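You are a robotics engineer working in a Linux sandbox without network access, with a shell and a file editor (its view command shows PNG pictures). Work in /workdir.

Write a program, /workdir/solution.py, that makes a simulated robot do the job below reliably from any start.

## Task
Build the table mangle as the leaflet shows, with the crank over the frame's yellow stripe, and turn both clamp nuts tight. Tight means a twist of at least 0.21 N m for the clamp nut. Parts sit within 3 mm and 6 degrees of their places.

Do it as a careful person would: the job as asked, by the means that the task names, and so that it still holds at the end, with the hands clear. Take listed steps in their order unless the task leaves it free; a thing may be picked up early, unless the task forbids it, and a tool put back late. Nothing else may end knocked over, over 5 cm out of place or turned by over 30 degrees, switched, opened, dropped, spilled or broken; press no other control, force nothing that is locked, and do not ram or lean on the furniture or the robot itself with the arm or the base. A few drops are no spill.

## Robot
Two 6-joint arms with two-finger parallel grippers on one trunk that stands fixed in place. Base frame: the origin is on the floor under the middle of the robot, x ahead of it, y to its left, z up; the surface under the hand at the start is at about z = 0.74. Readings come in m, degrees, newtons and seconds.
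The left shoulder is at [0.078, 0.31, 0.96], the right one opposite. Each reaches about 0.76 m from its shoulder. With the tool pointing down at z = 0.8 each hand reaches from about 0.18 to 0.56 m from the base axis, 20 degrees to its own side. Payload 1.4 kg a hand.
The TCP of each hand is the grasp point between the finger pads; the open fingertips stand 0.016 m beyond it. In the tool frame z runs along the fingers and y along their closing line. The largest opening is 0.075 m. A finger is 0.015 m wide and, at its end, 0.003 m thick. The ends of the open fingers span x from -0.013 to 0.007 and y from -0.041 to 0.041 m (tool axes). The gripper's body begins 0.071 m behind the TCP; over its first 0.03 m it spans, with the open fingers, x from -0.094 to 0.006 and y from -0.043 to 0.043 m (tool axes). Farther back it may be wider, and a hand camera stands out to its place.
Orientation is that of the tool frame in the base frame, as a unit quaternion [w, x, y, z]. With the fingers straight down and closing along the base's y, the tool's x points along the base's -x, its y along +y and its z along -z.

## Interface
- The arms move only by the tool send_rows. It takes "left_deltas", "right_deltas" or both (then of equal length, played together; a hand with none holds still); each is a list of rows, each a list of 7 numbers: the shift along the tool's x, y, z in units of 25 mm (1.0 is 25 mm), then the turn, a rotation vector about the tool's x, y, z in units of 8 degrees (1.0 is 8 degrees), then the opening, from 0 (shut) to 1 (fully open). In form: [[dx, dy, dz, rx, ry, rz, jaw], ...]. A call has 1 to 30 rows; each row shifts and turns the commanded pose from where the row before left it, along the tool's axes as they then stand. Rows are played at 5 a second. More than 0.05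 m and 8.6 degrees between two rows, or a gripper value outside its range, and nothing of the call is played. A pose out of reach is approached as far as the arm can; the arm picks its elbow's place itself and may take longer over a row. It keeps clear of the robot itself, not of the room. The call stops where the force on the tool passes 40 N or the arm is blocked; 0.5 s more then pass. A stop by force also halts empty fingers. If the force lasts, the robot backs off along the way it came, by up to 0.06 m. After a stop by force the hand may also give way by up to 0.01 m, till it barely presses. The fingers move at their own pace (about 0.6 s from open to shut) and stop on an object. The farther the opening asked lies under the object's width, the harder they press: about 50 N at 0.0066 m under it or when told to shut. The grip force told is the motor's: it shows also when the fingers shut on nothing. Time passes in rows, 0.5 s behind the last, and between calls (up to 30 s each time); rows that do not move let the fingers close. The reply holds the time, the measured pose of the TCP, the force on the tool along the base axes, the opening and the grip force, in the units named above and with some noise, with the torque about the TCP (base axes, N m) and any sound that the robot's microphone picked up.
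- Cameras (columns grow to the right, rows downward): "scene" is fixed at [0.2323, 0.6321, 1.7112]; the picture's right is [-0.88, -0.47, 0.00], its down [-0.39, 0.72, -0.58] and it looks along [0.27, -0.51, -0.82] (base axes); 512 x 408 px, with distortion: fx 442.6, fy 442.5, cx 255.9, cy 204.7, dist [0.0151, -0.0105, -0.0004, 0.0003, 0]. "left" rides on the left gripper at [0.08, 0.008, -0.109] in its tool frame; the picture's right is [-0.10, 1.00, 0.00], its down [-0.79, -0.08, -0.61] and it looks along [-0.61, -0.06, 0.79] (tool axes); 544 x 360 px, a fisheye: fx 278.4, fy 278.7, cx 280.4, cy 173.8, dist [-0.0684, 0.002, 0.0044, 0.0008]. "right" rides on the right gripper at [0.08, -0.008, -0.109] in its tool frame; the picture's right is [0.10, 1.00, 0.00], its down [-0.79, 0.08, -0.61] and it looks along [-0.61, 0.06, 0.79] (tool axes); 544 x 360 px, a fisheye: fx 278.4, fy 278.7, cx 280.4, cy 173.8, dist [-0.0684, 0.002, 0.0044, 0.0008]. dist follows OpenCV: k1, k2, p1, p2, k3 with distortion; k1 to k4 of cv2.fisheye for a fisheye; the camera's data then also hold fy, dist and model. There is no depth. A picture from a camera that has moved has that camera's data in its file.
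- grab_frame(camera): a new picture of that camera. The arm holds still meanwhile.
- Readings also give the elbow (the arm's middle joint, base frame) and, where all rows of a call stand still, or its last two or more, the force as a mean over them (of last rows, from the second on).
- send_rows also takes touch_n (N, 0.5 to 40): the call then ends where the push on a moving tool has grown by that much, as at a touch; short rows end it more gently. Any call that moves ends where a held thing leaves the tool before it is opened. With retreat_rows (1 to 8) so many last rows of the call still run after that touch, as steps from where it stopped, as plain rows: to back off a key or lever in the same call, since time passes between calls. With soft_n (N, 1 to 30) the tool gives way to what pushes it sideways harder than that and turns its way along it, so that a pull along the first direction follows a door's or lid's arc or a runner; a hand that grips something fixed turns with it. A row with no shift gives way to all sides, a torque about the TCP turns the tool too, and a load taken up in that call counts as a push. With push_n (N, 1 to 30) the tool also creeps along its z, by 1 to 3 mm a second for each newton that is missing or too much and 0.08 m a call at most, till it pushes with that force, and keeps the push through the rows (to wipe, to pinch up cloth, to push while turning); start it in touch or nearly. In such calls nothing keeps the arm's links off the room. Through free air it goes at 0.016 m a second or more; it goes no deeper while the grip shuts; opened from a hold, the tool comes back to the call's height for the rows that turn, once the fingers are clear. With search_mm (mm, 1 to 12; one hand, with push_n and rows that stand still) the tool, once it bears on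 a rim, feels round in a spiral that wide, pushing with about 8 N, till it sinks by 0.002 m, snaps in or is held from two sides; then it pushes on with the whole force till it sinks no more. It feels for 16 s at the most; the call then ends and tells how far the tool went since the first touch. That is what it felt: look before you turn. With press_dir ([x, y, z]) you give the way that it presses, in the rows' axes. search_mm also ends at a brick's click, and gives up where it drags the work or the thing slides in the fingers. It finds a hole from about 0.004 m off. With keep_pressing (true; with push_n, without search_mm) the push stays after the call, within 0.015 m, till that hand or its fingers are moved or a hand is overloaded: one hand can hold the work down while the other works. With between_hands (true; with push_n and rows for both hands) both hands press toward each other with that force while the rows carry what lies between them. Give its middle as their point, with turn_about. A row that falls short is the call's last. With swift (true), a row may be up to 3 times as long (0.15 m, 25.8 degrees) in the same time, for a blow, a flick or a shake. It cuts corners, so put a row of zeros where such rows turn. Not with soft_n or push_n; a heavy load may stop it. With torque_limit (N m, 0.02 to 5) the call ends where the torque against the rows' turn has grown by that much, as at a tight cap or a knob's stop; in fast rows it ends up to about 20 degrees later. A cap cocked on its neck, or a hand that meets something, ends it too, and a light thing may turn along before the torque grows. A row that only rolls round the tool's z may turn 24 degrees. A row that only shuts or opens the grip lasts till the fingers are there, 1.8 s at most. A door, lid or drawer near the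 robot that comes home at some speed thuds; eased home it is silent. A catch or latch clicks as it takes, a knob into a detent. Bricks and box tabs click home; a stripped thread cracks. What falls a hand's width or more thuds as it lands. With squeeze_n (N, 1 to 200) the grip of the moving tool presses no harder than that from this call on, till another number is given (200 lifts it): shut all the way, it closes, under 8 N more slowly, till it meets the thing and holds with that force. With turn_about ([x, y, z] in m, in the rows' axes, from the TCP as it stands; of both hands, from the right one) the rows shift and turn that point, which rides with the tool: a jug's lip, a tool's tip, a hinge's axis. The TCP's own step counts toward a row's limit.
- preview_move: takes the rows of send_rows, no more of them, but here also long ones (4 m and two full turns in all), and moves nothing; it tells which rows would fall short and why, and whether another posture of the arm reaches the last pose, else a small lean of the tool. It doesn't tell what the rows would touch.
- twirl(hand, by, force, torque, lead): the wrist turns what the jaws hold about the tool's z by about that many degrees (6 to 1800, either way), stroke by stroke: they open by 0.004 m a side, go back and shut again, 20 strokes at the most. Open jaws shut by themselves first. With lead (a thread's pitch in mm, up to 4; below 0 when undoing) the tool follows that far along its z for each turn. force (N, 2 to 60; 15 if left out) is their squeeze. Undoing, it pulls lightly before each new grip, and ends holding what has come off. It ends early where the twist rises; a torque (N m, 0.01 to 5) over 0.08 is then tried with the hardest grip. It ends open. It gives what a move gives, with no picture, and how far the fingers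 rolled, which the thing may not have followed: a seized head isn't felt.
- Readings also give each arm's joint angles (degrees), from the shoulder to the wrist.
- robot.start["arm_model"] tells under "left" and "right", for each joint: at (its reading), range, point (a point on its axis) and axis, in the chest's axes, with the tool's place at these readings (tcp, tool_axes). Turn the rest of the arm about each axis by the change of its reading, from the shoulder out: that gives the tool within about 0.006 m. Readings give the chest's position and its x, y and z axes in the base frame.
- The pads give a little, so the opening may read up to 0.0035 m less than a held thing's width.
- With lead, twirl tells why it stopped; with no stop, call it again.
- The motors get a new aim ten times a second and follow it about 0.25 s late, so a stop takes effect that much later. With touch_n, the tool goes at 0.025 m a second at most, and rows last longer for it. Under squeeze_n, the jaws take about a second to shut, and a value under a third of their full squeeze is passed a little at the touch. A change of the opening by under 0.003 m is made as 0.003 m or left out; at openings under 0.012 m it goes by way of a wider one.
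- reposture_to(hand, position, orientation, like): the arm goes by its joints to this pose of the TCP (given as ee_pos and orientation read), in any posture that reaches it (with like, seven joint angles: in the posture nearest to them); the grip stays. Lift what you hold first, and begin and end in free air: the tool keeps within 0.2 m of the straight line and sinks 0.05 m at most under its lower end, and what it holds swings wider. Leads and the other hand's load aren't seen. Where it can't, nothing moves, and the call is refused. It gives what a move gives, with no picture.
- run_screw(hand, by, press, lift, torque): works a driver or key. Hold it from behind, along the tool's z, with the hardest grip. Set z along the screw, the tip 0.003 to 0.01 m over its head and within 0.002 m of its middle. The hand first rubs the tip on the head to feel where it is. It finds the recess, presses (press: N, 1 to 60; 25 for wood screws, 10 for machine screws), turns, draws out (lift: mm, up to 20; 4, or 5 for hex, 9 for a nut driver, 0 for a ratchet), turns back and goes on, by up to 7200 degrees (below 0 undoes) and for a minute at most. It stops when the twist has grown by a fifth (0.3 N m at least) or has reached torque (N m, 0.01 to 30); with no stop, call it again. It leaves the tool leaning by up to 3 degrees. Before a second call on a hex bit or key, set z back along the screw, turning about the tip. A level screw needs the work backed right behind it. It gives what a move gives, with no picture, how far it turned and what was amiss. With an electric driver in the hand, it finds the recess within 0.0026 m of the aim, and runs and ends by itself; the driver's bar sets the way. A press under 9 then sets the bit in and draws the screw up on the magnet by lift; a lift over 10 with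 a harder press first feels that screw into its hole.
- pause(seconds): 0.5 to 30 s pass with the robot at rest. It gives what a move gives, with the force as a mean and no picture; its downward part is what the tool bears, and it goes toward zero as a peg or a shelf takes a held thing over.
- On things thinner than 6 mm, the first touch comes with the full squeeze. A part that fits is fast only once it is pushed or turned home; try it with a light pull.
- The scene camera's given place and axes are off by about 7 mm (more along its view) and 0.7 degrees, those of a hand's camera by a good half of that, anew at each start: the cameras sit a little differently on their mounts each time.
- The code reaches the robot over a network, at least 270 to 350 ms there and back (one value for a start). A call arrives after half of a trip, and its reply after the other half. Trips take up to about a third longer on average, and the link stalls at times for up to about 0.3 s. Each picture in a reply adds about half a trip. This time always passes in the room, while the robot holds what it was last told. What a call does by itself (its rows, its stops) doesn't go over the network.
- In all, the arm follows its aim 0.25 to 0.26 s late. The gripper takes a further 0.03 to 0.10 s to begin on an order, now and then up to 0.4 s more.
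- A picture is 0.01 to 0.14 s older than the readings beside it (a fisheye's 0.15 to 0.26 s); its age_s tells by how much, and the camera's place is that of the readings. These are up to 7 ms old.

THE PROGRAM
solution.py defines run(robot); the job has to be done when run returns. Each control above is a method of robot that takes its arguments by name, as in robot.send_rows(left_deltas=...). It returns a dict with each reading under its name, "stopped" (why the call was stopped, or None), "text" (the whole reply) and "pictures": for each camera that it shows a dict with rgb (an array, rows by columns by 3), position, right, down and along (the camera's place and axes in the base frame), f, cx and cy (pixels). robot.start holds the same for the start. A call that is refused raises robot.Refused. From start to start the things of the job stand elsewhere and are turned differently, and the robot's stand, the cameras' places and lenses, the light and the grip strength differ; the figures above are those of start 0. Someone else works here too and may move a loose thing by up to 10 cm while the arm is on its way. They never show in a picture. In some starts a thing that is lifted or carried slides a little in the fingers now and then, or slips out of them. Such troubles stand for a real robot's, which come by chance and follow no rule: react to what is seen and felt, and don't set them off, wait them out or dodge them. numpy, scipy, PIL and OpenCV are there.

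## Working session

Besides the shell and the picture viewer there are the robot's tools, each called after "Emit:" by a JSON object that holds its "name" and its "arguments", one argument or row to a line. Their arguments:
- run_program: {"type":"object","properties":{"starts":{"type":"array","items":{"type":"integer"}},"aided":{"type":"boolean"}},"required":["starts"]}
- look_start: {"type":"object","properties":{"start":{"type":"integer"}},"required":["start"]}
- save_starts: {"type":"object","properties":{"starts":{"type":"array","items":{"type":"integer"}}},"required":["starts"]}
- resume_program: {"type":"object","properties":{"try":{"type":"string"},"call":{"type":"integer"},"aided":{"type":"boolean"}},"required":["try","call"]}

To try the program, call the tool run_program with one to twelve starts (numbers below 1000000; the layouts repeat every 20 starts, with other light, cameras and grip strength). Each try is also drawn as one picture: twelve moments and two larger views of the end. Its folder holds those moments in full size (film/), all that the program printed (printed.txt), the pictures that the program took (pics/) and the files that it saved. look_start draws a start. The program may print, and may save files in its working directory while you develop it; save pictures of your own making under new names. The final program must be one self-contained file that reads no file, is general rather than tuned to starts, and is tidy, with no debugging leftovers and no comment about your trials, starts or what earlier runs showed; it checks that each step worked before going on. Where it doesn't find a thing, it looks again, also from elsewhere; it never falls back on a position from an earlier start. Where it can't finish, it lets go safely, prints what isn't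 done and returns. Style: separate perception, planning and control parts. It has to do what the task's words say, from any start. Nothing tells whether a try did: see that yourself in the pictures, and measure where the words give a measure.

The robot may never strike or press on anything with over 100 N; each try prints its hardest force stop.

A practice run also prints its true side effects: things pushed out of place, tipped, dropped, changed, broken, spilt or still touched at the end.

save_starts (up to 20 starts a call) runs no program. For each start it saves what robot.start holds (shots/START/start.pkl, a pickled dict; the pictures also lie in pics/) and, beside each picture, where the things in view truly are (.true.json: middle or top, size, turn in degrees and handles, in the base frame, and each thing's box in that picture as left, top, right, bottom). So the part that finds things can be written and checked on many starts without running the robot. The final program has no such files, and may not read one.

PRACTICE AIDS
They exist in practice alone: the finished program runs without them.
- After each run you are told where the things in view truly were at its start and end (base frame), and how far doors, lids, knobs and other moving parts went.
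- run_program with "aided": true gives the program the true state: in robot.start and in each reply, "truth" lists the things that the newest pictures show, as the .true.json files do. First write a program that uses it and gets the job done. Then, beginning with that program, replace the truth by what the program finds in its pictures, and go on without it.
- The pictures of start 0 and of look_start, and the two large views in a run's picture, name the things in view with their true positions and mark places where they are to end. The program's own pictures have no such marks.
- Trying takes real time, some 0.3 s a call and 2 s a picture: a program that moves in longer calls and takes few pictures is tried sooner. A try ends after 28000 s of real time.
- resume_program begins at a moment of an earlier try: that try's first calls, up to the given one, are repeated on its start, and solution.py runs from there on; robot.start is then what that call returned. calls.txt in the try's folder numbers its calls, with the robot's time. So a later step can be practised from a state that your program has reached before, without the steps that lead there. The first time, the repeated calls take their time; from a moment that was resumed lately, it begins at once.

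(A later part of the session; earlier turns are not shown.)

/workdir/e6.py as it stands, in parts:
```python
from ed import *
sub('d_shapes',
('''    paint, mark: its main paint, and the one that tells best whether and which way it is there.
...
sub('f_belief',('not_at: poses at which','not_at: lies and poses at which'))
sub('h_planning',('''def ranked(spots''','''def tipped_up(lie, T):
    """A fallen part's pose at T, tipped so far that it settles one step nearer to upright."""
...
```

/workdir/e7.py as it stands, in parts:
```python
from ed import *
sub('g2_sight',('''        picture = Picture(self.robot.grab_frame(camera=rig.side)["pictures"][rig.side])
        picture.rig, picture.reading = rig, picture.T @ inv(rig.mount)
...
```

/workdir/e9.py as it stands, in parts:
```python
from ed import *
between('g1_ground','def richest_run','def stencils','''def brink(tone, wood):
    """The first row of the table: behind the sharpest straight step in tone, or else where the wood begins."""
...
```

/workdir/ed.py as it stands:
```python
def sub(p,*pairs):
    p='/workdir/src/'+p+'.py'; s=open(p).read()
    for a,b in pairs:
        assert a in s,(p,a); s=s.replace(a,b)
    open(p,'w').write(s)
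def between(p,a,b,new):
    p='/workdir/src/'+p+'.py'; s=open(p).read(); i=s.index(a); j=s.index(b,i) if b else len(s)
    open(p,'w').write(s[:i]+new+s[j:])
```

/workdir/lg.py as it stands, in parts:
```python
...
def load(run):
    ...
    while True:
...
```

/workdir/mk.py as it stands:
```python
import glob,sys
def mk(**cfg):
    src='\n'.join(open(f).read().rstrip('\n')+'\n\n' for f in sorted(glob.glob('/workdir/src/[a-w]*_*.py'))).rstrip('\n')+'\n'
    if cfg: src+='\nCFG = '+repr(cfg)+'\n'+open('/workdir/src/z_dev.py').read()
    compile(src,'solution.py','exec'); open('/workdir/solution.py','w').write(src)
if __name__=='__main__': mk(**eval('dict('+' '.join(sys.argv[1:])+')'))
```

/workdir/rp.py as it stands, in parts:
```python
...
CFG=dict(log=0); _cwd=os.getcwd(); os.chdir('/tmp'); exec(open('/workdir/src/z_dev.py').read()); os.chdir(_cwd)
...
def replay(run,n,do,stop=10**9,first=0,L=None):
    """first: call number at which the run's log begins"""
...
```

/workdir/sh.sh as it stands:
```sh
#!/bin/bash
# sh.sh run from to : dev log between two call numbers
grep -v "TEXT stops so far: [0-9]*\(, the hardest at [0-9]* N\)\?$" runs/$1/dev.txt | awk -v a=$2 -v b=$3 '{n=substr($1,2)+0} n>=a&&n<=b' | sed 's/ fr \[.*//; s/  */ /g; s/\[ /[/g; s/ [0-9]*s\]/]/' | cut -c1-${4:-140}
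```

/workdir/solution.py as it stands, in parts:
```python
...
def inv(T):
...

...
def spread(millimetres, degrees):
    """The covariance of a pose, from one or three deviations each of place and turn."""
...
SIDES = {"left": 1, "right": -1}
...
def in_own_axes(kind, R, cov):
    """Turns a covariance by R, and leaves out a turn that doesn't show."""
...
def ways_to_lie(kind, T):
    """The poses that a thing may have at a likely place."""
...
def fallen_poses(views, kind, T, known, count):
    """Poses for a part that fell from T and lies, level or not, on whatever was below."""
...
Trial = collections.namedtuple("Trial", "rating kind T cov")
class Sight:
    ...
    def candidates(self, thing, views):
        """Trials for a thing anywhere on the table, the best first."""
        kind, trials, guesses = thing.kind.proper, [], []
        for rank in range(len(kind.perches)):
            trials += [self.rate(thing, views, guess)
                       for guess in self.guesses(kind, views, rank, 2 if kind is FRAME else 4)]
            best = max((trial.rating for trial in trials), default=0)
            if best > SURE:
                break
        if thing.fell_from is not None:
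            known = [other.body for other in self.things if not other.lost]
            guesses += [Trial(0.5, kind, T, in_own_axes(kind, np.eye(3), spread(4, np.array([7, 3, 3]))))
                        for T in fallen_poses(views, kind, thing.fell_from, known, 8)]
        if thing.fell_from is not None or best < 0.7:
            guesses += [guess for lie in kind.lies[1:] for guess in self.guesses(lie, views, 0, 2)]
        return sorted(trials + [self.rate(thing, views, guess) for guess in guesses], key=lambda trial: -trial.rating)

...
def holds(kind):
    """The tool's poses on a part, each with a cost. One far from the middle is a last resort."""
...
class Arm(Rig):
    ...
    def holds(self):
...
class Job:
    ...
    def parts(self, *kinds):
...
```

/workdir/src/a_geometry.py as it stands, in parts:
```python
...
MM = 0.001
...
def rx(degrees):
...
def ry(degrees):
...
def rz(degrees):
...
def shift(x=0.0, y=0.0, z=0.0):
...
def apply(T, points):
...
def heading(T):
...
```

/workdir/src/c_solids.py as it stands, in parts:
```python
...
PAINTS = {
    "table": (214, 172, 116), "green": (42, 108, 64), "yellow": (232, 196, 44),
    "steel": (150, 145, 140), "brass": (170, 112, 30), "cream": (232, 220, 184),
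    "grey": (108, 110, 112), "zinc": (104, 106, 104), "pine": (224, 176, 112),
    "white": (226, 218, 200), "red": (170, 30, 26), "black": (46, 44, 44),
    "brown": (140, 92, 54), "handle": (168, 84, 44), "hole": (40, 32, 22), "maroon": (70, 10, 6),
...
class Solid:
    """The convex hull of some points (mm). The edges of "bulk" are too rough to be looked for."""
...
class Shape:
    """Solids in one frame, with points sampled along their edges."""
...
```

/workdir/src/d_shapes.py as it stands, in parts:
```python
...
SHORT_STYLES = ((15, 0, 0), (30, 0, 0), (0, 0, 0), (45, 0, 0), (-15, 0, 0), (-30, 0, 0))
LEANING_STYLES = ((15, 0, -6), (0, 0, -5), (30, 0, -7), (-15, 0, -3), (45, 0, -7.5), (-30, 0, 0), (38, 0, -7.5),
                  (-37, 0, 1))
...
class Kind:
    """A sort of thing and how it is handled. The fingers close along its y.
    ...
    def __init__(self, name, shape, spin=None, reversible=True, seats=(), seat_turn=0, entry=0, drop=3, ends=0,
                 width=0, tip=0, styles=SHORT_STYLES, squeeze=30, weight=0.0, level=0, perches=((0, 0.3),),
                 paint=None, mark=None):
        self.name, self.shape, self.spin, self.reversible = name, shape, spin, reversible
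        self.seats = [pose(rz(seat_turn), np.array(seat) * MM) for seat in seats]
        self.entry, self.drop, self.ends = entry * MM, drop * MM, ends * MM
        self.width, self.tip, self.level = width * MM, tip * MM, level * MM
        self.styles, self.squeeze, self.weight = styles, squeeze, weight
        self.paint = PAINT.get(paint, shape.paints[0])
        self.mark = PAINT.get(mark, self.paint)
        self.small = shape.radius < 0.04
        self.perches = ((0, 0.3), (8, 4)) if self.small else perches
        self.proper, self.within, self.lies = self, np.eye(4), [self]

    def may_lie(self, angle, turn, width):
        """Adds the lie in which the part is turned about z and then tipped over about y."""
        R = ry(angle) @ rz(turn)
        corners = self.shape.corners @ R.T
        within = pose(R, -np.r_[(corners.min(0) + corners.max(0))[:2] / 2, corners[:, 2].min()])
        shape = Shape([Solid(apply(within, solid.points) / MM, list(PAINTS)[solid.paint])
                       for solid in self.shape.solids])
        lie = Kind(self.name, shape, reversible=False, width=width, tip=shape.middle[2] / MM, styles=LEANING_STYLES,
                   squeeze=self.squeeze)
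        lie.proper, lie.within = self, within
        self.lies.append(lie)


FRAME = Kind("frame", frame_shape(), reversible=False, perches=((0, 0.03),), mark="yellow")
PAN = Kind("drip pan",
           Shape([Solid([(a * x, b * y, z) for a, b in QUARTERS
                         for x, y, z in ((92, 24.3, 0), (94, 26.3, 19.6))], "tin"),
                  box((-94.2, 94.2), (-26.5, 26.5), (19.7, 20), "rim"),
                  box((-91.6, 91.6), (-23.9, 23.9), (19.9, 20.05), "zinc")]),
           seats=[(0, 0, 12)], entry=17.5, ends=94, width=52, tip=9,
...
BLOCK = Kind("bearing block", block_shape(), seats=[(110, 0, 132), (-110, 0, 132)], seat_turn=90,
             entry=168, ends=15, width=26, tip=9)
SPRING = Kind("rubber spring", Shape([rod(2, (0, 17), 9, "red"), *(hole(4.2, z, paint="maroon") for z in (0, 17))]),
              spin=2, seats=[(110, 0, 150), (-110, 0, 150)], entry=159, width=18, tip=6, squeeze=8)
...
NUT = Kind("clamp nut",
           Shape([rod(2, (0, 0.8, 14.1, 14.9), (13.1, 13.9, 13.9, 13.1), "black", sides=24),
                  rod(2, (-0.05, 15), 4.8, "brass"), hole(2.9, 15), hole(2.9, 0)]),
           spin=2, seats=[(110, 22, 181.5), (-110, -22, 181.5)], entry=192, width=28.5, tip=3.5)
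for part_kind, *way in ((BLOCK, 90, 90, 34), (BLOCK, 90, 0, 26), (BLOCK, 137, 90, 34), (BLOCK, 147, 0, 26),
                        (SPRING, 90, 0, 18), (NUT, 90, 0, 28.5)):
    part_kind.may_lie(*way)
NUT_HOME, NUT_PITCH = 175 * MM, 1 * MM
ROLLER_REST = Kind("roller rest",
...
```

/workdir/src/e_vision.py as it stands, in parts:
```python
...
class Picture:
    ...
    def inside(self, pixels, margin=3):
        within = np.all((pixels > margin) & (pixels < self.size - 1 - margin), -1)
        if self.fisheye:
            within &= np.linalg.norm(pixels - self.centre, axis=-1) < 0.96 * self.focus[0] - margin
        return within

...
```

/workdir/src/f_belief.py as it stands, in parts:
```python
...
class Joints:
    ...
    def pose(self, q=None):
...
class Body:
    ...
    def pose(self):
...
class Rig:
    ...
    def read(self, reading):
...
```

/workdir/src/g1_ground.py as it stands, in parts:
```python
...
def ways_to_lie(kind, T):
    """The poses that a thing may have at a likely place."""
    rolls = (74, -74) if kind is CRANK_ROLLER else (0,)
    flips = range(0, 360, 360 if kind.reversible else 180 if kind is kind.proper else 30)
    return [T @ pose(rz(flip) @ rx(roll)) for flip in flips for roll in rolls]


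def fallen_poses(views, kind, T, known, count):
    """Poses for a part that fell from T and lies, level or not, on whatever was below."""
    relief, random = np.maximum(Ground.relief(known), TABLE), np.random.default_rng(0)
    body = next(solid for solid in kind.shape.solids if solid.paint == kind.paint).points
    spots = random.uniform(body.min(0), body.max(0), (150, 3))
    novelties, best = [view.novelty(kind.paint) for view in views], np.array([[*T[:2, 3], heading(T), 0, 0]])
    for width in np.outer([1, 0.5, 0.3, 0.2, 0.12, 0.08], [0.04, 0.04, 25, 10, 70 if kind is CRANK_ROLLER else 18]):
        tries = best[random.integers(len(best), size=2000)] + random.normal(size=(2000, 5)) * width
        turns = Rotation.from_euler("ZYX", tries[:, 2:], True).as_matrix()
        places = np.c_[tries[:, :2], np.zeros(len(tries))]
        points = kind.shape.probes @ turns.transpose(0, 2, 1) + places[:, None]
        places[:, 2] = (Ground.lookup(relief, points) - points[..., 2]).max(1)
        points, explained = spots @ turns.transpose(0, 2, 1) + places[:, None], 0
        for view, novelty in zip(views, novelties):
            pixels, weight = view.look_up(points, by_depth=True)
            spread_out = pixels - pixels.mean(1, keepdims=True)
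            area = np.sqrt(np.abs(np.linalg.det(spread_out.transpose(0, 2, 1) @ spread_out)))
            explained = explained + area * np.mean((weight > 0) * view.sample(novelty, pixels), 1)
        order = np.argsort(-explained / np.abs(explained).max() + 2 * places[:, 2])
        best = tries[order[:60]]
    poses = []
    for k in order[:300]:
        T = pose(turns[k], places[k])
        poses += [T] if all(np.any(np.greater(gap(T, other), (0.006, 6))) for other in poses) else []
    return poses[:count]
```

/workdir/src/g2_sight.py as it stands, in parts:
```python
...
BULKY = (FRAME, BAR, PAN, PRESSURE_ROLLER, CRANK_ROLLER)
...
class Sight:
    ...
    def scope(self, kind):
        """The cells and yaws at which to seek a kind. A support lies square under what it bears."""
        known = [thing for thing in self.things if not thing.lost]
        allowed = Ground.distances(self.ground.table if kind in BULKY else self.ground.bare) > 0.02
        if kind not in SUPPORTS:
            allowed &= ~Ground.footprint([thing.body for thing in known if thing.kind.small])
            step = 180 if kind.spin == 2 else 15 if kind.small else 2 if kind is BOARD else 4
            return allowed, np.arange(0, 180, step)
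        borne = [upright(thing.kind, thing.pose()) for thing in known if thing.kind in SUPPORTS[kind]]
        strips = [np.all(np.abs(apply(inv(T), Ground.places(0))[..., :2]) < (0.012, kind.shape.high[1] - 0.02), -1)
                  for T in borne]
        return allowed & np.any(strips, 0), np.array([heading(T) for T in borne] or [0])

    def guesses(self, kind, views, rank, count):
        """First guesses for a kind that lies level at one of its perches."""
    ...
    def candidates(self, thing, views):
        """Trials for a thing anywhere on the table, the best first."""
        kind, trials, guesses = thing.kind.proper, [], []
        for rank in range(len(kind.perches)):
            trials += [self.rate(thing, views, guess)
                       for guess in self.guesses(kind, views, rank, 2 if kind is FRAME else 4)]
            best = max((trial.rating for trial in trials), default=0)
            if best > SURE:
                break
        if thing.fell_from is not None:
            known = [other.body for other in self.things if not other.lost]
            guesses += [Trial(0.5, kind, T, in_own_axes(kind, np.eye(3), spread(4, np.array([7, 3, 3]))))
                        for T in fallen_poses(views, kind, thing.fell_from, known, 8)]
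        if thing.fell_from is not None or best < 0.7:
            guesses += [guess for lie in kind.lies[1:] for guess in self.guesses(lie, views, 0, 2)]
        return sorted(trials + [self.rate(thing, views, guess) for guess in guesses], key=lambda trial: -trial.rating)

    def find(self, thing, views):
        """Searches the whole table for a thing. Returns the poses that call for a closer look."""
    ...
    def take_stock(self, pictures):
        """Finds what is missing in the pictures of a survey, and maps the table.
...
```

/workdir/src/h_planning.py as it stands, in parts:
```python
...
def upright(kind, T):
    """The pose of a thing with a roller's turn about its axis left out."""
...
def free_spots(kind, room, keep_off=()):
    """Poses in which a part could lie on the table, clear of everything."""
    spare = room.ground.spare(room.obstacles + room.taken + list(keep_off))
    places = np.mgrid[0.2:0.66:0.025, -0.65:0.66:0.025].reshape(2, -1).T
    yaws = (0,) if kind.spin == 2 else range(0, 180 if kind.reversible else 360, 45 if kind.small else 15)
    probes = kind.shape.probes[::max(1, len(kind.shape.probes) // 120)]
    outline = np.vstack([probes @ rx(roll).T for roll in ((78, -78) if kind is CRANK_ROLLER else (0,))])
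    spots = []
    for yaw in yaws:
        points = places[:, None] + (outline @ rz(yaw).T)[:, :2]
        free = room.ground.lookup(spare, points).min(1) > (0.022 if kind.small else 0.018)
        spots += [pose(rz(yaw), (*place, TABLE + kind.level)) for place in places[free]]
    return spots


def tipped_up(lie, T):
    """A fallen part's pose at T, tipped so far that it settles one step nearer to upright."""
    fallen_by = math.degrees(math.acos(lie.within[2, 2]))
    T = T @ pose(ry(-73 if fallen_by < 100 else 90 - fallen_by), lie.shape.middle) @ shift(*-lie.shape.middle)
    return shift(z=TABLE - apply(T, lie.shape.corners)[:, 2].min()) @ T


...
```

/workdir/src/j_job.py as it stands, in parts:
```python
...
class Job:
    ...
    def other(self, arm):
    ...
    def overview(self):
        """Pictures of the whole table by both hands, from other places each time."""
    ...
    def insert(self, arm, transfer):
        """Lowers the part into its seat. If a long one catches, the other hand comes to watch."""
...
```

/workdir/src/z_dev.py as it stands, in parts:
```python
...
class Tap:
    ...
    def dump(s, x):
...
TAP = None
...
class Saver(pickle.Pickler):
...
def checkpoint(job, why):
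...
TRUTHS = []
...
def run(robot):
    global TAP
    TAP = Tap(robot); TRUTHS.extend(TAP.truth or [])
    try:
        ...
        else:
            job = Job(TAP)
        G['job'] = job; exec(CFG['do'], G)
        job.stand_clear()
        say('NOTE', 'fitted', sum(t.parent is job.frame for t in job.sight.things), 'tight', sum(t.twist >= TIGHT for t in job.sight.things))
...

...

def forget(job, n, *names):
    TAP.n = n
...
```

View /workdir/v/a.png

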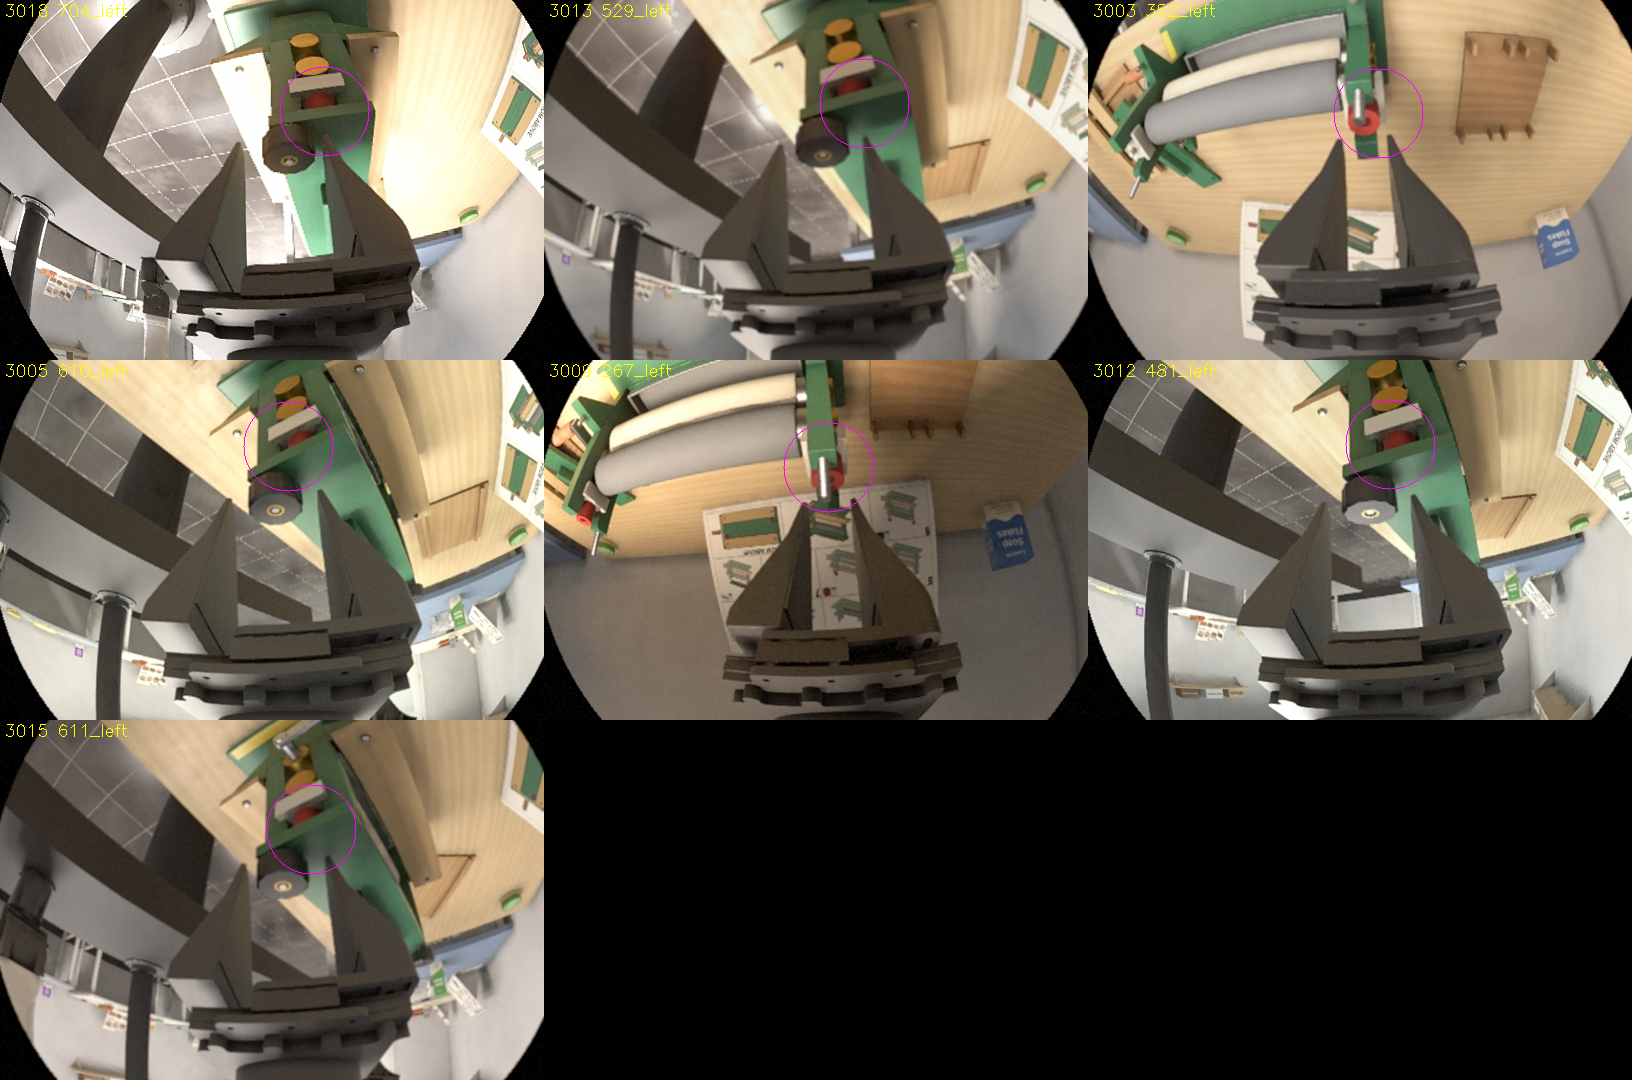

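```bash
cd /workdir && rm -rf bak/src_054 && cp -r src bak/src_054 && python - <<'E'
from ed import *
between('d_shapes','    def may_lie(self','FRAME = Kind(','''    def may_lie(self, R, righting, width, tip=None, styles=LEANING_STYLES):
        """Adds the lie in which the part is turned by R. Let go after the turn `righting`, it rolls toward upright."""
        corners = self.shape.corners @ R.T
        within = pose(R, -np.r_[(corners.min(0) + corners.max(0))[:2] / 2, corners[:, 2].min()])
        shape = Shape([Solid(apply(within, solid.points) / MM, list(PAINTS)[solid.paint])
                       for solid in self.shape.solids])
        lie = Kind(self.name, shape, reversible=False, width=width, tip=tip or shape.middle[2] / MM, styles=styles,
                   squeeze=self.squeeze, weight=self.weight)
        lie.proper, lie.within, lie.righting = self, within, pose(righting)
        self.lies.append(lie)


''')
sub('d_shapes',("""for part_kind, *way in ((BLOCK, 90, 90, 34), (BLOCK, 90, 0, 26), (BLOCK, 137, 90, 34), (BLOCK, 147, 0, 26),
                        (SPRING, 90, 0, 18), (NUT, 90, 0, 28.5)):
    part_kind.may_lie(*way)
""","""for small_kind, fall, twist, grip in ((BLOCK, 90, 90, 34), (BLOCK, 90, 0, 26), (BLOCK, 137, 90, 34),
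                                      (BLOCK, 147, 0, 26), (SPRING, 90, 0, 18), (NUT, 90, 0, 28.5)):
    small_kind.may_lie(ry(fall) @ rz(twist), ry(-73 if fall == 90 else 90 - fall), grip)
PAN.may_lie(rx(84.2), rx(-48), 20, tip=38)
"""),
("self.proper, self.within, self.lies = self, np.eye(4), [self]","self.proper, self.within, self.righting, self.lies = self, np.eye(4), np.eye(4), [self]"))
sub('d_shapes',("PAN.may_lie(rx(84.2), rx(-48), 20, tip=38)","PAN.may_lie(rx(84.2), rx(-48), 20, tip=38, styles=SHORT_STYLES[:4])"))
sub('h_planning',("""    fallen_by = math.degrees(math.acos(lie.within[2, 2]))
    T = T @ pose(ry(-73 if fallen_by < 100 else 90 - fallen_by), lie.shape.middle) @ shift(*-lie.shape.middle)
""","""    T = T @ shift(*lie.shape.middle) @ lie.righting @ shift(*-lie.shape.middle)
"""),
("""    spots = []
    for yaw in yaws:""","""    spots, margin = [], 0.022 if kind.small else 0.018 if kind is kind.proper else 0.035
    for yaw in yaws:"""),
("> (0.022 if kind.small else 0.018)","> margin"))
sub('g1_ground',("360 if kind.reversible else 180 if kind is kind.proper else 30)","360 if kind.reversible else 30 if kind.small else 180)"))
sub('g2_sight',("self.ground.table if kind in BULKY else","self.ground.table if kind.proper in BULKY else"))
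E
grep -n "def somewhere_near" -B32 -A12 src/f_belief.py; python - <<'E'
import glob
pics=sorted(glob.glob('/workdir/runs/051_start2013/pics/*.png'))[3:]
calls=[l.split() for l in open('/workdir/runs/051_start2013/calls.txt') if 'grab_frame' in l]
print(len(pics),len(calls))
for p,c in zip(pics,calls):
    if 218<=int(p.split('/')[-1][:3])<=235: print(p[-12:],c)
E
sed -n 188,204p runs/051_start2013/calls.txt
```

```text
160-
161-    @property
162-    def shape(self):
163-        return hand_shape(self.side, round(self.opening / MM * 2) / 2)[0]
164-
165-
166-class Thing(Body):
167-    """A thing of the job. It rides on the base, on a hand, or on the frame once it is fitted.
168-
169-    tried: the arms and holds used on it; not_at: lies and poses at which the fingers closed on nothing;
170-    stiff: a nut that a light grip doesn't turn; twist: the torque (N m) to which a nut has been pulled."""
171-
172-    def __init__(self, belief, kind):
173-        super().__init__(belief, None, np.eye(4), np.zeros((6, 6)))
174-        self.kind, self.seat, self.lost, self.stiff, self.twist = kind, None, True, False, 0.0
175-        self.tried, self.not_at, self.fell_from = [], [], None
176-
177-    @property
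178-    def body(self):
179-        return self.kind.shape, self.pose()
180-
181-
182-def lying(kind, T, millimetres, degrees):
183-    """The covariance of a thing's pose where it lies on something level."""
184-    tilt = 0.3 * degrees if kind is BAR else 0.02 if kind is FRAME else 0.3
185-    cov = spread(np.array([millimetres, millimetres, 0.1 if kind is FRAME else 0.4 if kind.small else 1.5]),
186-                 np.array([tilt, tilt, degrees]))
187-    if kind is CRANK_ROLLER:
188-        cov[3:, 3:] += np.outer(T[:3, 0], T[:3, 0]) * np.radians(degrees) ** 2
189-    return in_own_axes(kind, T[:3, :3].T, cov)
190-
191-
192:def somewhere_near(kind, slack):
193-    """The covariance of the first guess at a pose, with that slack (mm) in its height."""
194-    along, across, turn = {FRAME: (12, 12, 4), RACK: (12, 12, 3), ROLLER_REST: (12, 12, 3)}.get(
195-        kind, (4, 4, 8) if kind.small else (7, 4, 2))
196-    tilt = 0.3 if kind.small else 0.6 * slack
197-    return in_own_axes(kind, np.eye(3), spread(np.array([along, across, slack]),
198-                                               np.array([8 if kind is CRANK_ROLLER else tilt, tilt, turn])))
199-
200-
201-def in_own_axes(kind, R, cov):
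202-    """Turns a covariance by R, and leaves out a turn that doesn't show."""
203-    A = adjoint(pose(R))
204-    if kind.spin is not None and kind is not CRANK_ROLLER:
106 106
218_left.png ['183', '530.6', 's', 'grab_frame']
220_left.png ['185', '536.7', 's', 'grab_frame']
226_left.png ['190', '551.0', 's', 'grab_frame']
231_left.png ['195', '563.4', 's', 'grab_frame']
233_left.png ['197', '566.4', 's', 'grab_frame']
235_left.png ['199', '571.1', 's', 'grab_frame']
188 548.9 s send_rows
189 550.6 s send_rows
190 551.0 s grab_frame
191 556.7 s send_rows
192 558.6 s send_rows
193 560.3 s send_rows
194 563.0 s send_rows
195 563.4 s grab_frame
196 566.1 s send_rows
197 566.4 s grab_frame
198 570.7 s send_rows
199 571.1 s grab_frame
200 573.6 s send_rows
201 575.7 s send_rows
202 576.0 s grab_frame
203 578.3 s send_rows
204 581.5 s send_rows
```

```bash
cd /workdir && python - <<'E'
from ed import *
sub('z_dev',("""        else:
            job = Job(TAP)
""","""        else:
            if CFG.get('at'):
                TAP.start = dict(robot.start, pictures={s: robot.grab_frame(camera=s)['pictures'][s] for s in SIDES}); TAP.n = CFG['at']
            job = Job(TAP)
"""),
("def forget(job","""def fell(job, kind, side):
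    part = job.parts(kind)[0]; part.fell_from = job.arms[side == 'right'].hand.pose() @ inv(holds(kind)[0][1]); job.frame_placed = True
    checkpoint(job, 'fell')

def forget(job"""))
sub('g2_sight',("""            guesses += [Trial(0.5, kind, T, in_own_axes(kind, np.eye(3), spread(4, np.array([7, 3, 3]))))
                        for T in fallen_poses(views, kind, thing.fell_from, known, 8)]
""","""            guesses += [Trial(0.5, lie, T, in_own_axes(lie, np.eye(3), spread(4, np.array([7, 3, 3]))))
                        for lie in ([kind] if kind.small else kind.lies)
                        for start in (ways_to_lie(lie, thing.fell_from) if lie is not kind else [thing.fell_from])
                        for T in fallen_poses(views, lie, start, known, 8 if lie is kind else 4)]
"""))
E
python mk.py "at=193, list='drip pan', do='fell(job,PAN,\"left\"); until(job, lambda: job.parts(PAN)[0].parent is job.frame, 5)'"; tail -3 solution.py | cut -c1-100; grep -n "^CFG" solution.py
```

```text
    TAP.n = n
    for arm in job.arms: arm.read(TAP.start); arm.order = arm.joints.q.copy(); arm.jaw = arm.opening
    for part in job.parts(*(KINDS[name] for name in names)): part.lost = True; part.tried.clear()
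2781:CFG = {'at': 193, 'list': 'drip pan', 'do': 'fell(job,PAN,"left"); until(job, lambda: job.parts(PAN)[0].parent is job.frame, 5)'}
```

Emit:
{"name": "resume_program", "arguments": {
  "try": "051_start2013",
  "call": 193,
  "aided": true
}}

```text
start 2013: the program ran to its end; ended at 844 s after 109 calls; force stops 0; side effects: none; picture: runs/055_start2013/film.png
truly, at the start (base frame, m): mangle frame middle [0.558, 0.07, 0.836], turned -89.0 degrees; crank roller middle [0.48, 0.282, 0.759], turned 2.0 degrees; pressure roller middle [0.444, 0.369, 0.766], turned 2.0 degrees; drip pan middle [0.49, 0.579, 0.75], turned 167.0 degrees; mangle top bar middle [0.615, -0.232, 0.768], turned 4.0 degrees; bearing block middle [0.344, -0.022, 0.753], turned -163.0 degrees; feed board middle [0.544, -0.387, 0.758], turned -1.0 degrees; rubber spring middle [0.445, -0.125, 0.748], turned -148.0 degrees; bearing block middle [0.52, 0.446, 0.753], turned 150.0 degrees; feed board middle [0.546, -0.312, 0.758], turned -1.0 degrees; rubber spring middle [0.519, -0.124, 0.748], turned -144.0 degrees; clamp nut middle [0.43, 0.184, 0.747], turned 54.0 degrees; clamp nut middle [0.439, 0.007, 0.747], turned 109.0 degrees; roller rest middle [0.446, 0.334, 0.754], turned -88.0 degrees; ribbed board middle [0.547, -0.302, 0.747], turned -91.0 degrees
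truly, at the end (base frame, m): mangle frame middle [0.423, 0.03, 0.836], turned -90.0 degrees; crank roller middle [0.48, 0.282, 0.759], turned 2.0 degrees; pressure roller middle [0.444, 0.369, 0.766], turned 2.0 degrees; drip pan middle [0.506, 0.421, 0.767], turned 164.0 degrees; mangle top bar middle [0.615, -0.232, 0.768], turned 4.0 degrees; bearing block middle [0.399, -0.225, 0.754], turned 89.0 degrees; feed board middle [0.544, -0.387, 0.758], turned -1.0 degrees; rubber spring middle [0.376, -0.373, 0.748], turned -178.0 degrees; feed board middle [0.546, -0.312, 0.758], turned -1.0 degrees; clamp nut middle [0.378, -0.449, 0.747], turned 35.0 degrees; roller rest middle [0.446, 0.334, 0.754], turned -88.0 degrees; ribbed board middle [0.547, -0.302, 0.747], turned -91.0 degrees
[(np.float64(0.89), 439.0, 394.0, 744.0, 3, 1), (np.float64(0.87), 435.0, 394.0, 745.0, 3, 1), (np.float64(0.76), 433.0, 392.0, 746.0, 2, 1), (np.float64(0.62), 443.0, 379.0, 740.0, -178, 1), (np.float64(0.52), 453.0, 378.0, 740.0, -179, 1), (np.float64(0.25), 430.0, 399.0, 744.0, 3, 1), (np.float64(0.24), 444.0, 376.0, 740.0, 4, 0), (np.float64(0.23), 449.0, 376.0, 740.0, 0, 1), (np.float64(0.22), 441.0, 369.0, 769.0, 2, 0), (np.float64(0.22), 441.0, 370.0, 765.0, 2, 0), (np.float64(0.22), 419.0, 374.0, 740.0, 4, 0), (np.float64(0.21), 447.0, 372.0, 761.0, 4, 0)]
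[220 613s] NOTE drip 0.89/0.62 lie1 82,-0,-162° BAD press 0.73/0.20? 68,-2 BAD crank 0.00/0.43?? LOST
[231 662s] NOTE press 0.84/0.18? 69,-1 BAD crank 0.00/0.37? LOST
[231 662s] SETBACK not found: crank roller
[240 688s] NOTE crank 0.00/0.32?? LOST
[249 711s] NOTE crank 0.00/0.17 LOST
[249 711s] SETBACK not found: crank roller
[260 738s] NOTE crank 0.00/0.41?? LOST
[267 755s] NOTE crank 0.00/0.17 LOST
[267 755s] SETBACK not found: crank roller
[276 775s] NOTE crank 0.00/0.34?? LOST
[283 792s] NOTE crank 0.00/0.20 LOST
[283 792s] SETBACK not found: crank roller
[292 814s] NOTE crank 0.00/0.35?? LOST
[299 833s] NOTE crank 0.00/0.24?? LOST
[299 833s] SETBACK not found: crank roller
[300 844s] NOTE fitted 0 tight 0
[300 844s] end, cpu 109
```

```bash
cd /workdir && cp bak/solution_clean_3.py solution.py; R=$(ls runs | tail -1); echo $R; ./sh.sh $R 0 999 200 | grep -v "frame True" | head -90
```

```text
055_start2013
[193] ===== fell
[193] survey
[218] close_ups drip pan
[218] turn_to left drip pan
[220] turn_to left drip pan
[220] stock frame 1.04/0.71 2,2 | top 1.37/0.99 4,-0 | drip 0.89/0.62 lie1 82,-0,-162° BAD | press 0.73/0.20? 68,-2 BAD | crank 0.00/0.43?? LOST | rubbe 1.36/1.18,0.39 3,0 | rubbe 1.18/0.39,0.38 6,0 |
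[220] NOTE drip 0.89/0.62 lie1 82,-0,-162° BAD press 0.73/0.20? 68,-2 BAD crank 0.00/0.43?? LOST
[220] close_ups pressure roller
[221] turn_to left pressure roller
[223] turn_to left pressure roller
[225] close_ups crank roller
[225] turn_to left crank roller
[227] turn_to left crank roller
[229] close_ups crank roller
[229] turn_to left crank roller
[231] turn_to left crank roller
[231] stock press 0.84/0.18? 69,-1 BAD | crank 0.00/0.37? LOST
[231] NOTE press 0.84/0.18? 69,-1 BAD crank 0.00/0.37? LOST
[231] SETBACK not found: crank roller
[231] survey
[240] stock crank 0.00/0.32?? LOST
[240] NOTE crank 0.00/0.32?? LOST
[240] close_ups crank roller
[241] turn_to left crank roller
[243] turn_to left crank roller
[245] close_ups crank roller
[245] turn_to left crank roller
[247] turn_to left crank roller
[249] stock crank 0.00/0.17 LOST
[249] NOTE crank 0.00/0.17 LOST
[249] SETBACK not found: crank roller
[249] survey
[260] spot r frame False sc 0.34 n 174 su 3.1 mo [-2.5 -0.8 -0.2 -0.4 0.3 -0.1] err [0.1 2.1 0. ]
[260] stock crank 0.00/0.41?? LOST
[260] NOTE crank 0.00/0.41?? LOST
[260] close_ups crank roller
[261] turn_to left crank roller
[263] turn_to left crank roller
[265] close_ups crank roller
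[265] turn_to left crank roller
[267] turn_to left crank roller
[267] stock crank 0.00/0.17 LOST
[267] NOTE crank 0.00/0.17 LOST
[267] SETBACK not found: crank roller
[267] survey
[276] stock crank 0.00/0.34?? LOST
[276] NOTE crank 0.00/0.34?? LOST
[276] close_ups crank roller
[277] turn_to left crank roller
[279] turn_to left crank roller
[281] close_ups crank roller
[281] turn_to left crank roller
[283] turn_to left crank roller
[283] stock crank 0.00/0.20 LOST
[283] NOTE crank 0.00/0.20 LOST
[283] SETBACK not found: crank roller
[283] survey
[292] stock crank 0.00/0.35?? LOST
[292] NOTE crank 0.00/0.35?? LOST
[292] close_ups crank roller
[293] turn_to left crank roller
[295] turn_to left crank roller
[297] close_ups crank roller
[297] turn_to left crank roller
[299] turn_to left crank roller
[299] stock crank 0.00/0.24?? LOST
[299] NOTE crank 0.00/0.24?? LOST
[299] SETBACK not found: crank roller
[300] NOTE fitted 0 tight 0
[300] end, cpu 109
```

```bash
cd /workdir && python - <<'E'
from ed import *
between('g2_sight',"        if thing.fell_from is not None:\n            known","        return sorted(trials + [self.rate","""        if thing.fell_from is not None:
            known = [other.body for other in self.things if not other.lost]
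            starts = [(lie, T) for lie in kind.lies[1:] if not kind.small for T in ways_to_lie(lie, thing.fell_from)]
            guesses += [Trial(0.5, lie, T, in_own_axes(lie, np.eye(3), spread(4, np.array([7, 3, 3]))))
                        for lie, start in [(kind, thing.fell_from), *starts]
                        for T in fallen_poses(views, lie, start, known, 8)]
        if thing.fell_from is not None or (kind.small and best < 0.7):
            guesses += [guess for lie in kind.lies[1:] for guess in self.guesses(lie, views, 0, 2)]
""")
sub('z_dev',("    checkpoint(job, 'fell')","    things = job.sight.things; things.remove(part); things.insert(4, part); checkpoint(job, 'fell')"))
E
cat > u6.py <<'E'
exec(open('rp.py').read())
CFG['log']=0; CFG['list']='drip pan'
L=load('055_start2013')
def do(job):
    part=job.parts(PAN)[0]; things=job.sight.things; things.remove(part); things.insert(4,part)
    print('fell from',part.fell_from[:3,3],heading(part.fell_from))
    Job.close_ups=lambda s,*a: []
    t0=time.time(); pics=job.overview(); d=job.sight.take_stock(pics); print(time.time()-t0,job.sight.report,[k.kind.name for k in d])
    print([t for t in TRUTHS if t['name']=='drip pan'][:1])
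    print(part.kind.proper.lies.index(part.kind),part.pose()[:3,3],heading(part.pose()))
    with open('/tmp/side.pkl','wb') as f: Saver(f).dump(job)
replay('055_start2013',193,do,first=193,L=L)
E
python u6.py 2>&1 | sed 's/np.float64//g' | cut -c1-900
```

```text
fell from [0.5 0.4 1. ] 5.129894246296353
[((0.72), 507.0, 426.0, 745.0, -14, 1), ((0.6), 510.0, 411.0, 740.0, 165, 1), ((0.57), 510.0, 425.0, 746.0, -10, 1), ((0.56), 510.0, 422.0, 742.0, 170, 1), ((0.56), 502.0, 409.0, 741.0, 168, 1), ((0.56), 506.0, 421.0, 743.0, 169, 1), ((0.53), 513.0, 418.0, 740.0, -15, 1), ((0.47), 512.0, 414.0, 742.0, 168, 1), ((0.42), 506.0, 424.0, 740.0, -15, 1), ((0.35), 513.0, 421.0, 748.0, -11, 1), ((0.35), 509.0, 406.0, 741.0, 171, 1), ((0.35), 509.0, 420.0, 748.0, -11, 1)]
[218 610s] NOTE drip 0.72/0.60? lie1 13,1,-175° BAD
51.54102921485901 ['frame 1.04/0.71 2,2', 'top 1.37/0.99 4,-0', 'press 1.07/0.62 4,-1', 'crank 1.07/0.67 3,-2', 'drip 0.72/0.60? lie1 13,1,-175° BAD', 'rubbe 1.36/1.12,0.39 3,0', 'rubbe 1.12/0.45,0.39 7,0', 'clamp 1.36/1.32 3,1', 'clamp 1.32/ 3,0', 'feed 1.37/0.61 4,1', 'feed 1.15/0.53,0.34 5,0', 'beari 1.05/1.02 6,-1', 'beari 1.02/ 3,-1', 'ribbe 0.95/0.40 3,0', 'rolle 0.79/? 5,-0'] ['drip pan']
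[{'name': 'drip pan', 'centre': [0.506, 0.421, 0.767], 'size': [0.189, 0.053, 0.02], 'yaw': 164.0, 'tilt': 130, 'foot_top_z': [0.74, 0.794]}]
1 [0.5 0.4 0.7] -11.491143748470641
```

```bash
cd /workdir && cp -r src bak/src_side_lie && cp bak/src_054/* src/ && python mk.py && cmp solution.py bak/solution_clean_3.py && echo "solution.py = tried version"; wc -l solution.py; head -32 solution.py; grep -n -i -E "open\(|pickle|truth|imwrite|\.save|debug|TODO|start [0-9]|practice|earlier run" solution.py; grep -n "was stopped" -B14 -A3 src/i_control.py; python - <<'E'
for r in (3013,3012,3015):
    L=[l.split() for l in open(f'/workdir/runs/054_start{r}/calls.txt')]
    print(r,L[-1][:2],[' '.join(l) for l in L if len(l)>4][:5])
    d=[(int(b[0]),round(float(b[1])-float(a[1]),1),b[3][:4]) for a,b in zip(L,L[1:]) if b[0].isdigit() and a[0].isdigit()]
    print(' '.join('P' if k=='grab' else str(t) for n,t,k in d[-215:]))
E
```

```text
solution.py = tried version
2778 solution.py
"""Builds the table mangle: drip pan, rollers, blocks, springs, boards, top bar and nuts.

Lengths are in metres and poses are 4 x 4 matrices; the shapes of the parts are in millimetres.
"""
import collections
import contextlib
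import functools
import itertools
import math

import cv2
import numpy as np
from scipy.ndimage import gaussian_filter1d
from scipy.sparse.csgraph import dijkstra
from scipy.spatial import ConvexHull
from scipy.spatial.transform import Rotation

MM = 0.001
UP = np.array([0.0, 0.0, 1.0])


# ======================================================================================
# Geometry
# ======================================================================================

def rot(vector):
    return cv2.Rodrigues(np.asarray(vector, float))[0]


def rotvec(R):
    sine = np.array([R[2, 1] - R[1, 2], R[0, 2] - R[2, 0], R[1, 0] - R[0, 1]]) / 2
    size, cosine = math.sqrt(sine @ sine), (np.trace(R) - 1) / 2
703:        """Sums up the edges; the outline may be a little swollen or shrunk, in pixels and in truth."""
111-            stopped = self.reply["stopped"] or ("out of reach" in self.reply["text"] and "out of reach")
112-            for arm, qs in batch.items():
113-                arm.order = arm.joints.q.copy() if stopped else qs[-1]
114-                if stopped == "out of reach":
115-                    arm.order = np.select(arm.near_ends(), (JOINT_LOW, JOINT_HIGH), arm.order)
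116-            if stopped:
117-                return stopped
118-        return None
119-
120-    def bear(self, arm, orders):
121-        """Plays orders that nothing should stop."""
122-        stopped = self.play({arm: orders})
123-        if stopped:
124-            load = f" with a {arm.held.kind.name}" if arm.held else ""
125:            raise Setback(f"the {arm.side} arm{load} was stopped: {stopped}")
126-
127-    def move(self, arm, qs, settle=False):
128-        """Moves through free air. Where the arm comes to rest also shows what its order truly is."""
3013 ['623', '1789.9'] []
3.1 3.2 3.3 3.0 4.6 P 2.2 1.4 1.4 P 4.8 6.2 4.2 P 2.0 2.0 2.4 5.8 1.8 1.6 6.4 2.4 5.8 1.8 1.6 6.4 2.4 5.8 1.8 1.6 6.4 2.6 5.8 1.8 1.6 6.4 2.4 5.8 1.8 1.6 P 6.6 2.4 5.8 1.8 1.6 6.4 2.4 5.9 1.7 1.6 6.4 2.6 5.8 1.8 1.6 6.4 2.6 5.8 1.8 1.6 6.4 2.6 5.8 1.9 1.7 P 6.6 2.6 5.8 1.8 1.6 6.5 2.3 5.8 1.8 1.6 6.4 1.6 1.4 1.4 1.4 1.4 1.4 1.4 1.4 1.4 1.4 1.3 1.4 1.8 1.6 6.4 1.6 1.4 1.4 1.2 1.2 1.2 1.8 1.6 1.4 P 4.2 6.9 2.4 4.2 P 2.0 2.0 2.6 4.8 1.8 1.4 5.4 2.6 4.8 1.8 1.6 5.4 2.6 4.8 1.8 1.7 5.4 2.4 4.8 1.7 1.7 5.3 2.4 4.8 1.8 1.6 P 5.6 2.4 4.8 1.8 1.6 5.4 3.1 4.8 1.8 1.6 5.4 2.4 4.8 1.8 1.6 5.4 2.6 4.8 1.8 1.6 5.4 2.6 4.8 1.8 1.6 P 5.6 2.4 4.8 1.8 1.8 5.5 2.3 4.8 1.8 1.6 5.4 2.4 4.8 1.8 1.6 5.4 2.4 4.8 1.8 1.6 5.4 2.4 4.8 1.8 1.6 P 5.6 2.4 4.8 1.8 1.6 5.4 2.4 5.0 1.8 1.6 5.4 2.3 5.0 1.8 1.6 7.1 3.2 P 2.3 2.0 1.5 1.4 1.2 1.8 1.6 1.4 P 5.7
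3012 ['571', '1676.9'] []
7.1 4.2 P 4.6 P 3.2 3.2 3.0 4.6 P 2.1 1.6 1.4 P 4.2 6.9 1.0 4.2 P 2.0 2.0 2.6 5.6 2.3 1.6 6.3 2.3 5.7 1.8 1.5 6.3 2.3 5.7 1.7 1.6 6.2 2.6 5.6 1.8 1.6 6.3 2.3 5.7 1.8 1.5 P 6.4 2.4 5.6 1.8 1.6 6.2 2.6 5.6 1.8 1.6 6.2 2.4 5.6 1.8 1.6 6.2 2.4 5.6 1.8 1.6 6.2 2.6 5.6 1.8 1.6 P 6.4 2.4 5.6 1.8 1.6 6.2 2.4 5.6 1.8 1.6 6.2 2.4 5.6 1.8 1.6 6.2 1.8 1.4 1.4 1.5 1.4 1.4 1.4 1.4 1.4 1.4 1.4 1.2 1.8 1.6 6.2 1.6 1.4 1.2 1.2 1.1 1.2 1.8 1.6 1.4 P 4.7 6.9 2.4 4.4 P 2.0 2.0 2.6 5.2 1.8 1.6 5.8 2.6 5.2 1.8 1.6 5.8 2.8 5.2 1.8 1.6 5.8 2.6 5.2 1.8 1.6 5.9 2.5 5.2 1.8 1.6 P 6.0 2.6 5.2 1.8 1.6 5.8 2.6 5.2 2.0 1.6 5.8 2.6 5.2 1.8 1.6 5.8 2.6 5.3 1.8 1.5 5.9 2.5 5.3 1.8 1.5 P 6.1 2.5 5.3 1.7 1.6 5.9 2.5 5.4 1.8 1.6 5.8 2.6 5.2 1.8 1.6 5.8 2.4 5.2 1.8 1.6 5.8 2.4 5.2 1.8 1.6 P 6.0 2.4 5.2 1.8 1.6 7.1 3.5 P 2.2 2.0 1.7 1.3 1.2 1.8 1.6 1.4 P 5.6
3015 ['693', '2049.7'] []
4.5 P 3.3 3.2 3.2 3.0 4.6 P 2.1 1.6 1.4 P 7.4 3.0 P 2.0 2.0 2.6 6.6 1.8 1.6 6.8 1.2 2.4 6.6 1.8 1.6 7.0 1.2 2.4 6.6 1.8 1.6 6.8 1.2 2.6 6.6 1.8 1.6 6.9 1.2 2.3 6.7 1.8 1.6 P 7.1 1.2 2.4 7.2 1.8 1.6 6.8 1.2 2.4 6.7 1.8 1.6 6.8 1.2 2.4 6.6 1.8 1.6 6.8 1.2 2.6 6.6 1.8 1.6 6.9 1.2 2.4 6.6 1.8 1.6 P 7.1 1.2 2.4 6.7 1.9 1.6 6.9 1.2 2.6 6.6 1.8 1.6 6.8 1.2 1.6 1.4 1.2 1.8 2.5 1.4 P 3.4 6.9 2.6 4.5 P 1.9 2.0 2.4 4.6 1.8 1.6 5.2 2.4 4.6 1.8 1.7 5.2 2.4 4.6 1.9 1.6 5.2 2.4 4.6 1.8 1.6 5.2 2.6 4.6 1.8 1.6 P 5.5 2.4 4.6 1.8 1.6 5.2 2.4 4.6 2.1 1.4 5.2 2.6 4.6 1.8 1.6 5.2 2.6 4.7 1.8 1.5 5.3 2.4 4.6 1.8 1.6 P 5.4 2.4 4.6 1.8 1.6 5.2 2.6 4.6 1.8 1.7 5.2 3.0 4.7 1.9 1.6 5.2 2.6 4.6 1.8 1.6 5.2 2.4 4.6 1.8 1.6 P 5.4 2.6 4.6 1.8 1.6 5.2 2.4 4.6 1.9 1.6 5.2 2.4 4.6 1.8 1.6 5.2 2.4 5.8 1.9 1.5 7.1 3.8 P 2.0 2.0 1.6 1.4 1.2 1.8 1.6 1.4 P 6.0
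```

```bash
cd /workdir && cmp solution.py bak/solution_clean_3.py && echo identical && python3 -c "import ast;ast.parse(open('solution.py').read());print('parses')" && wc -l solution.py && grep -nE "open\(|pickle|imwrite|imread|truth|np\.load|np\.save" solution.py | head
```

```text
identical
parses
2778 solution.py
703:        """Sums up the edges; the outline may be a little swollen or shrunk, in pixels and in truth."""
```

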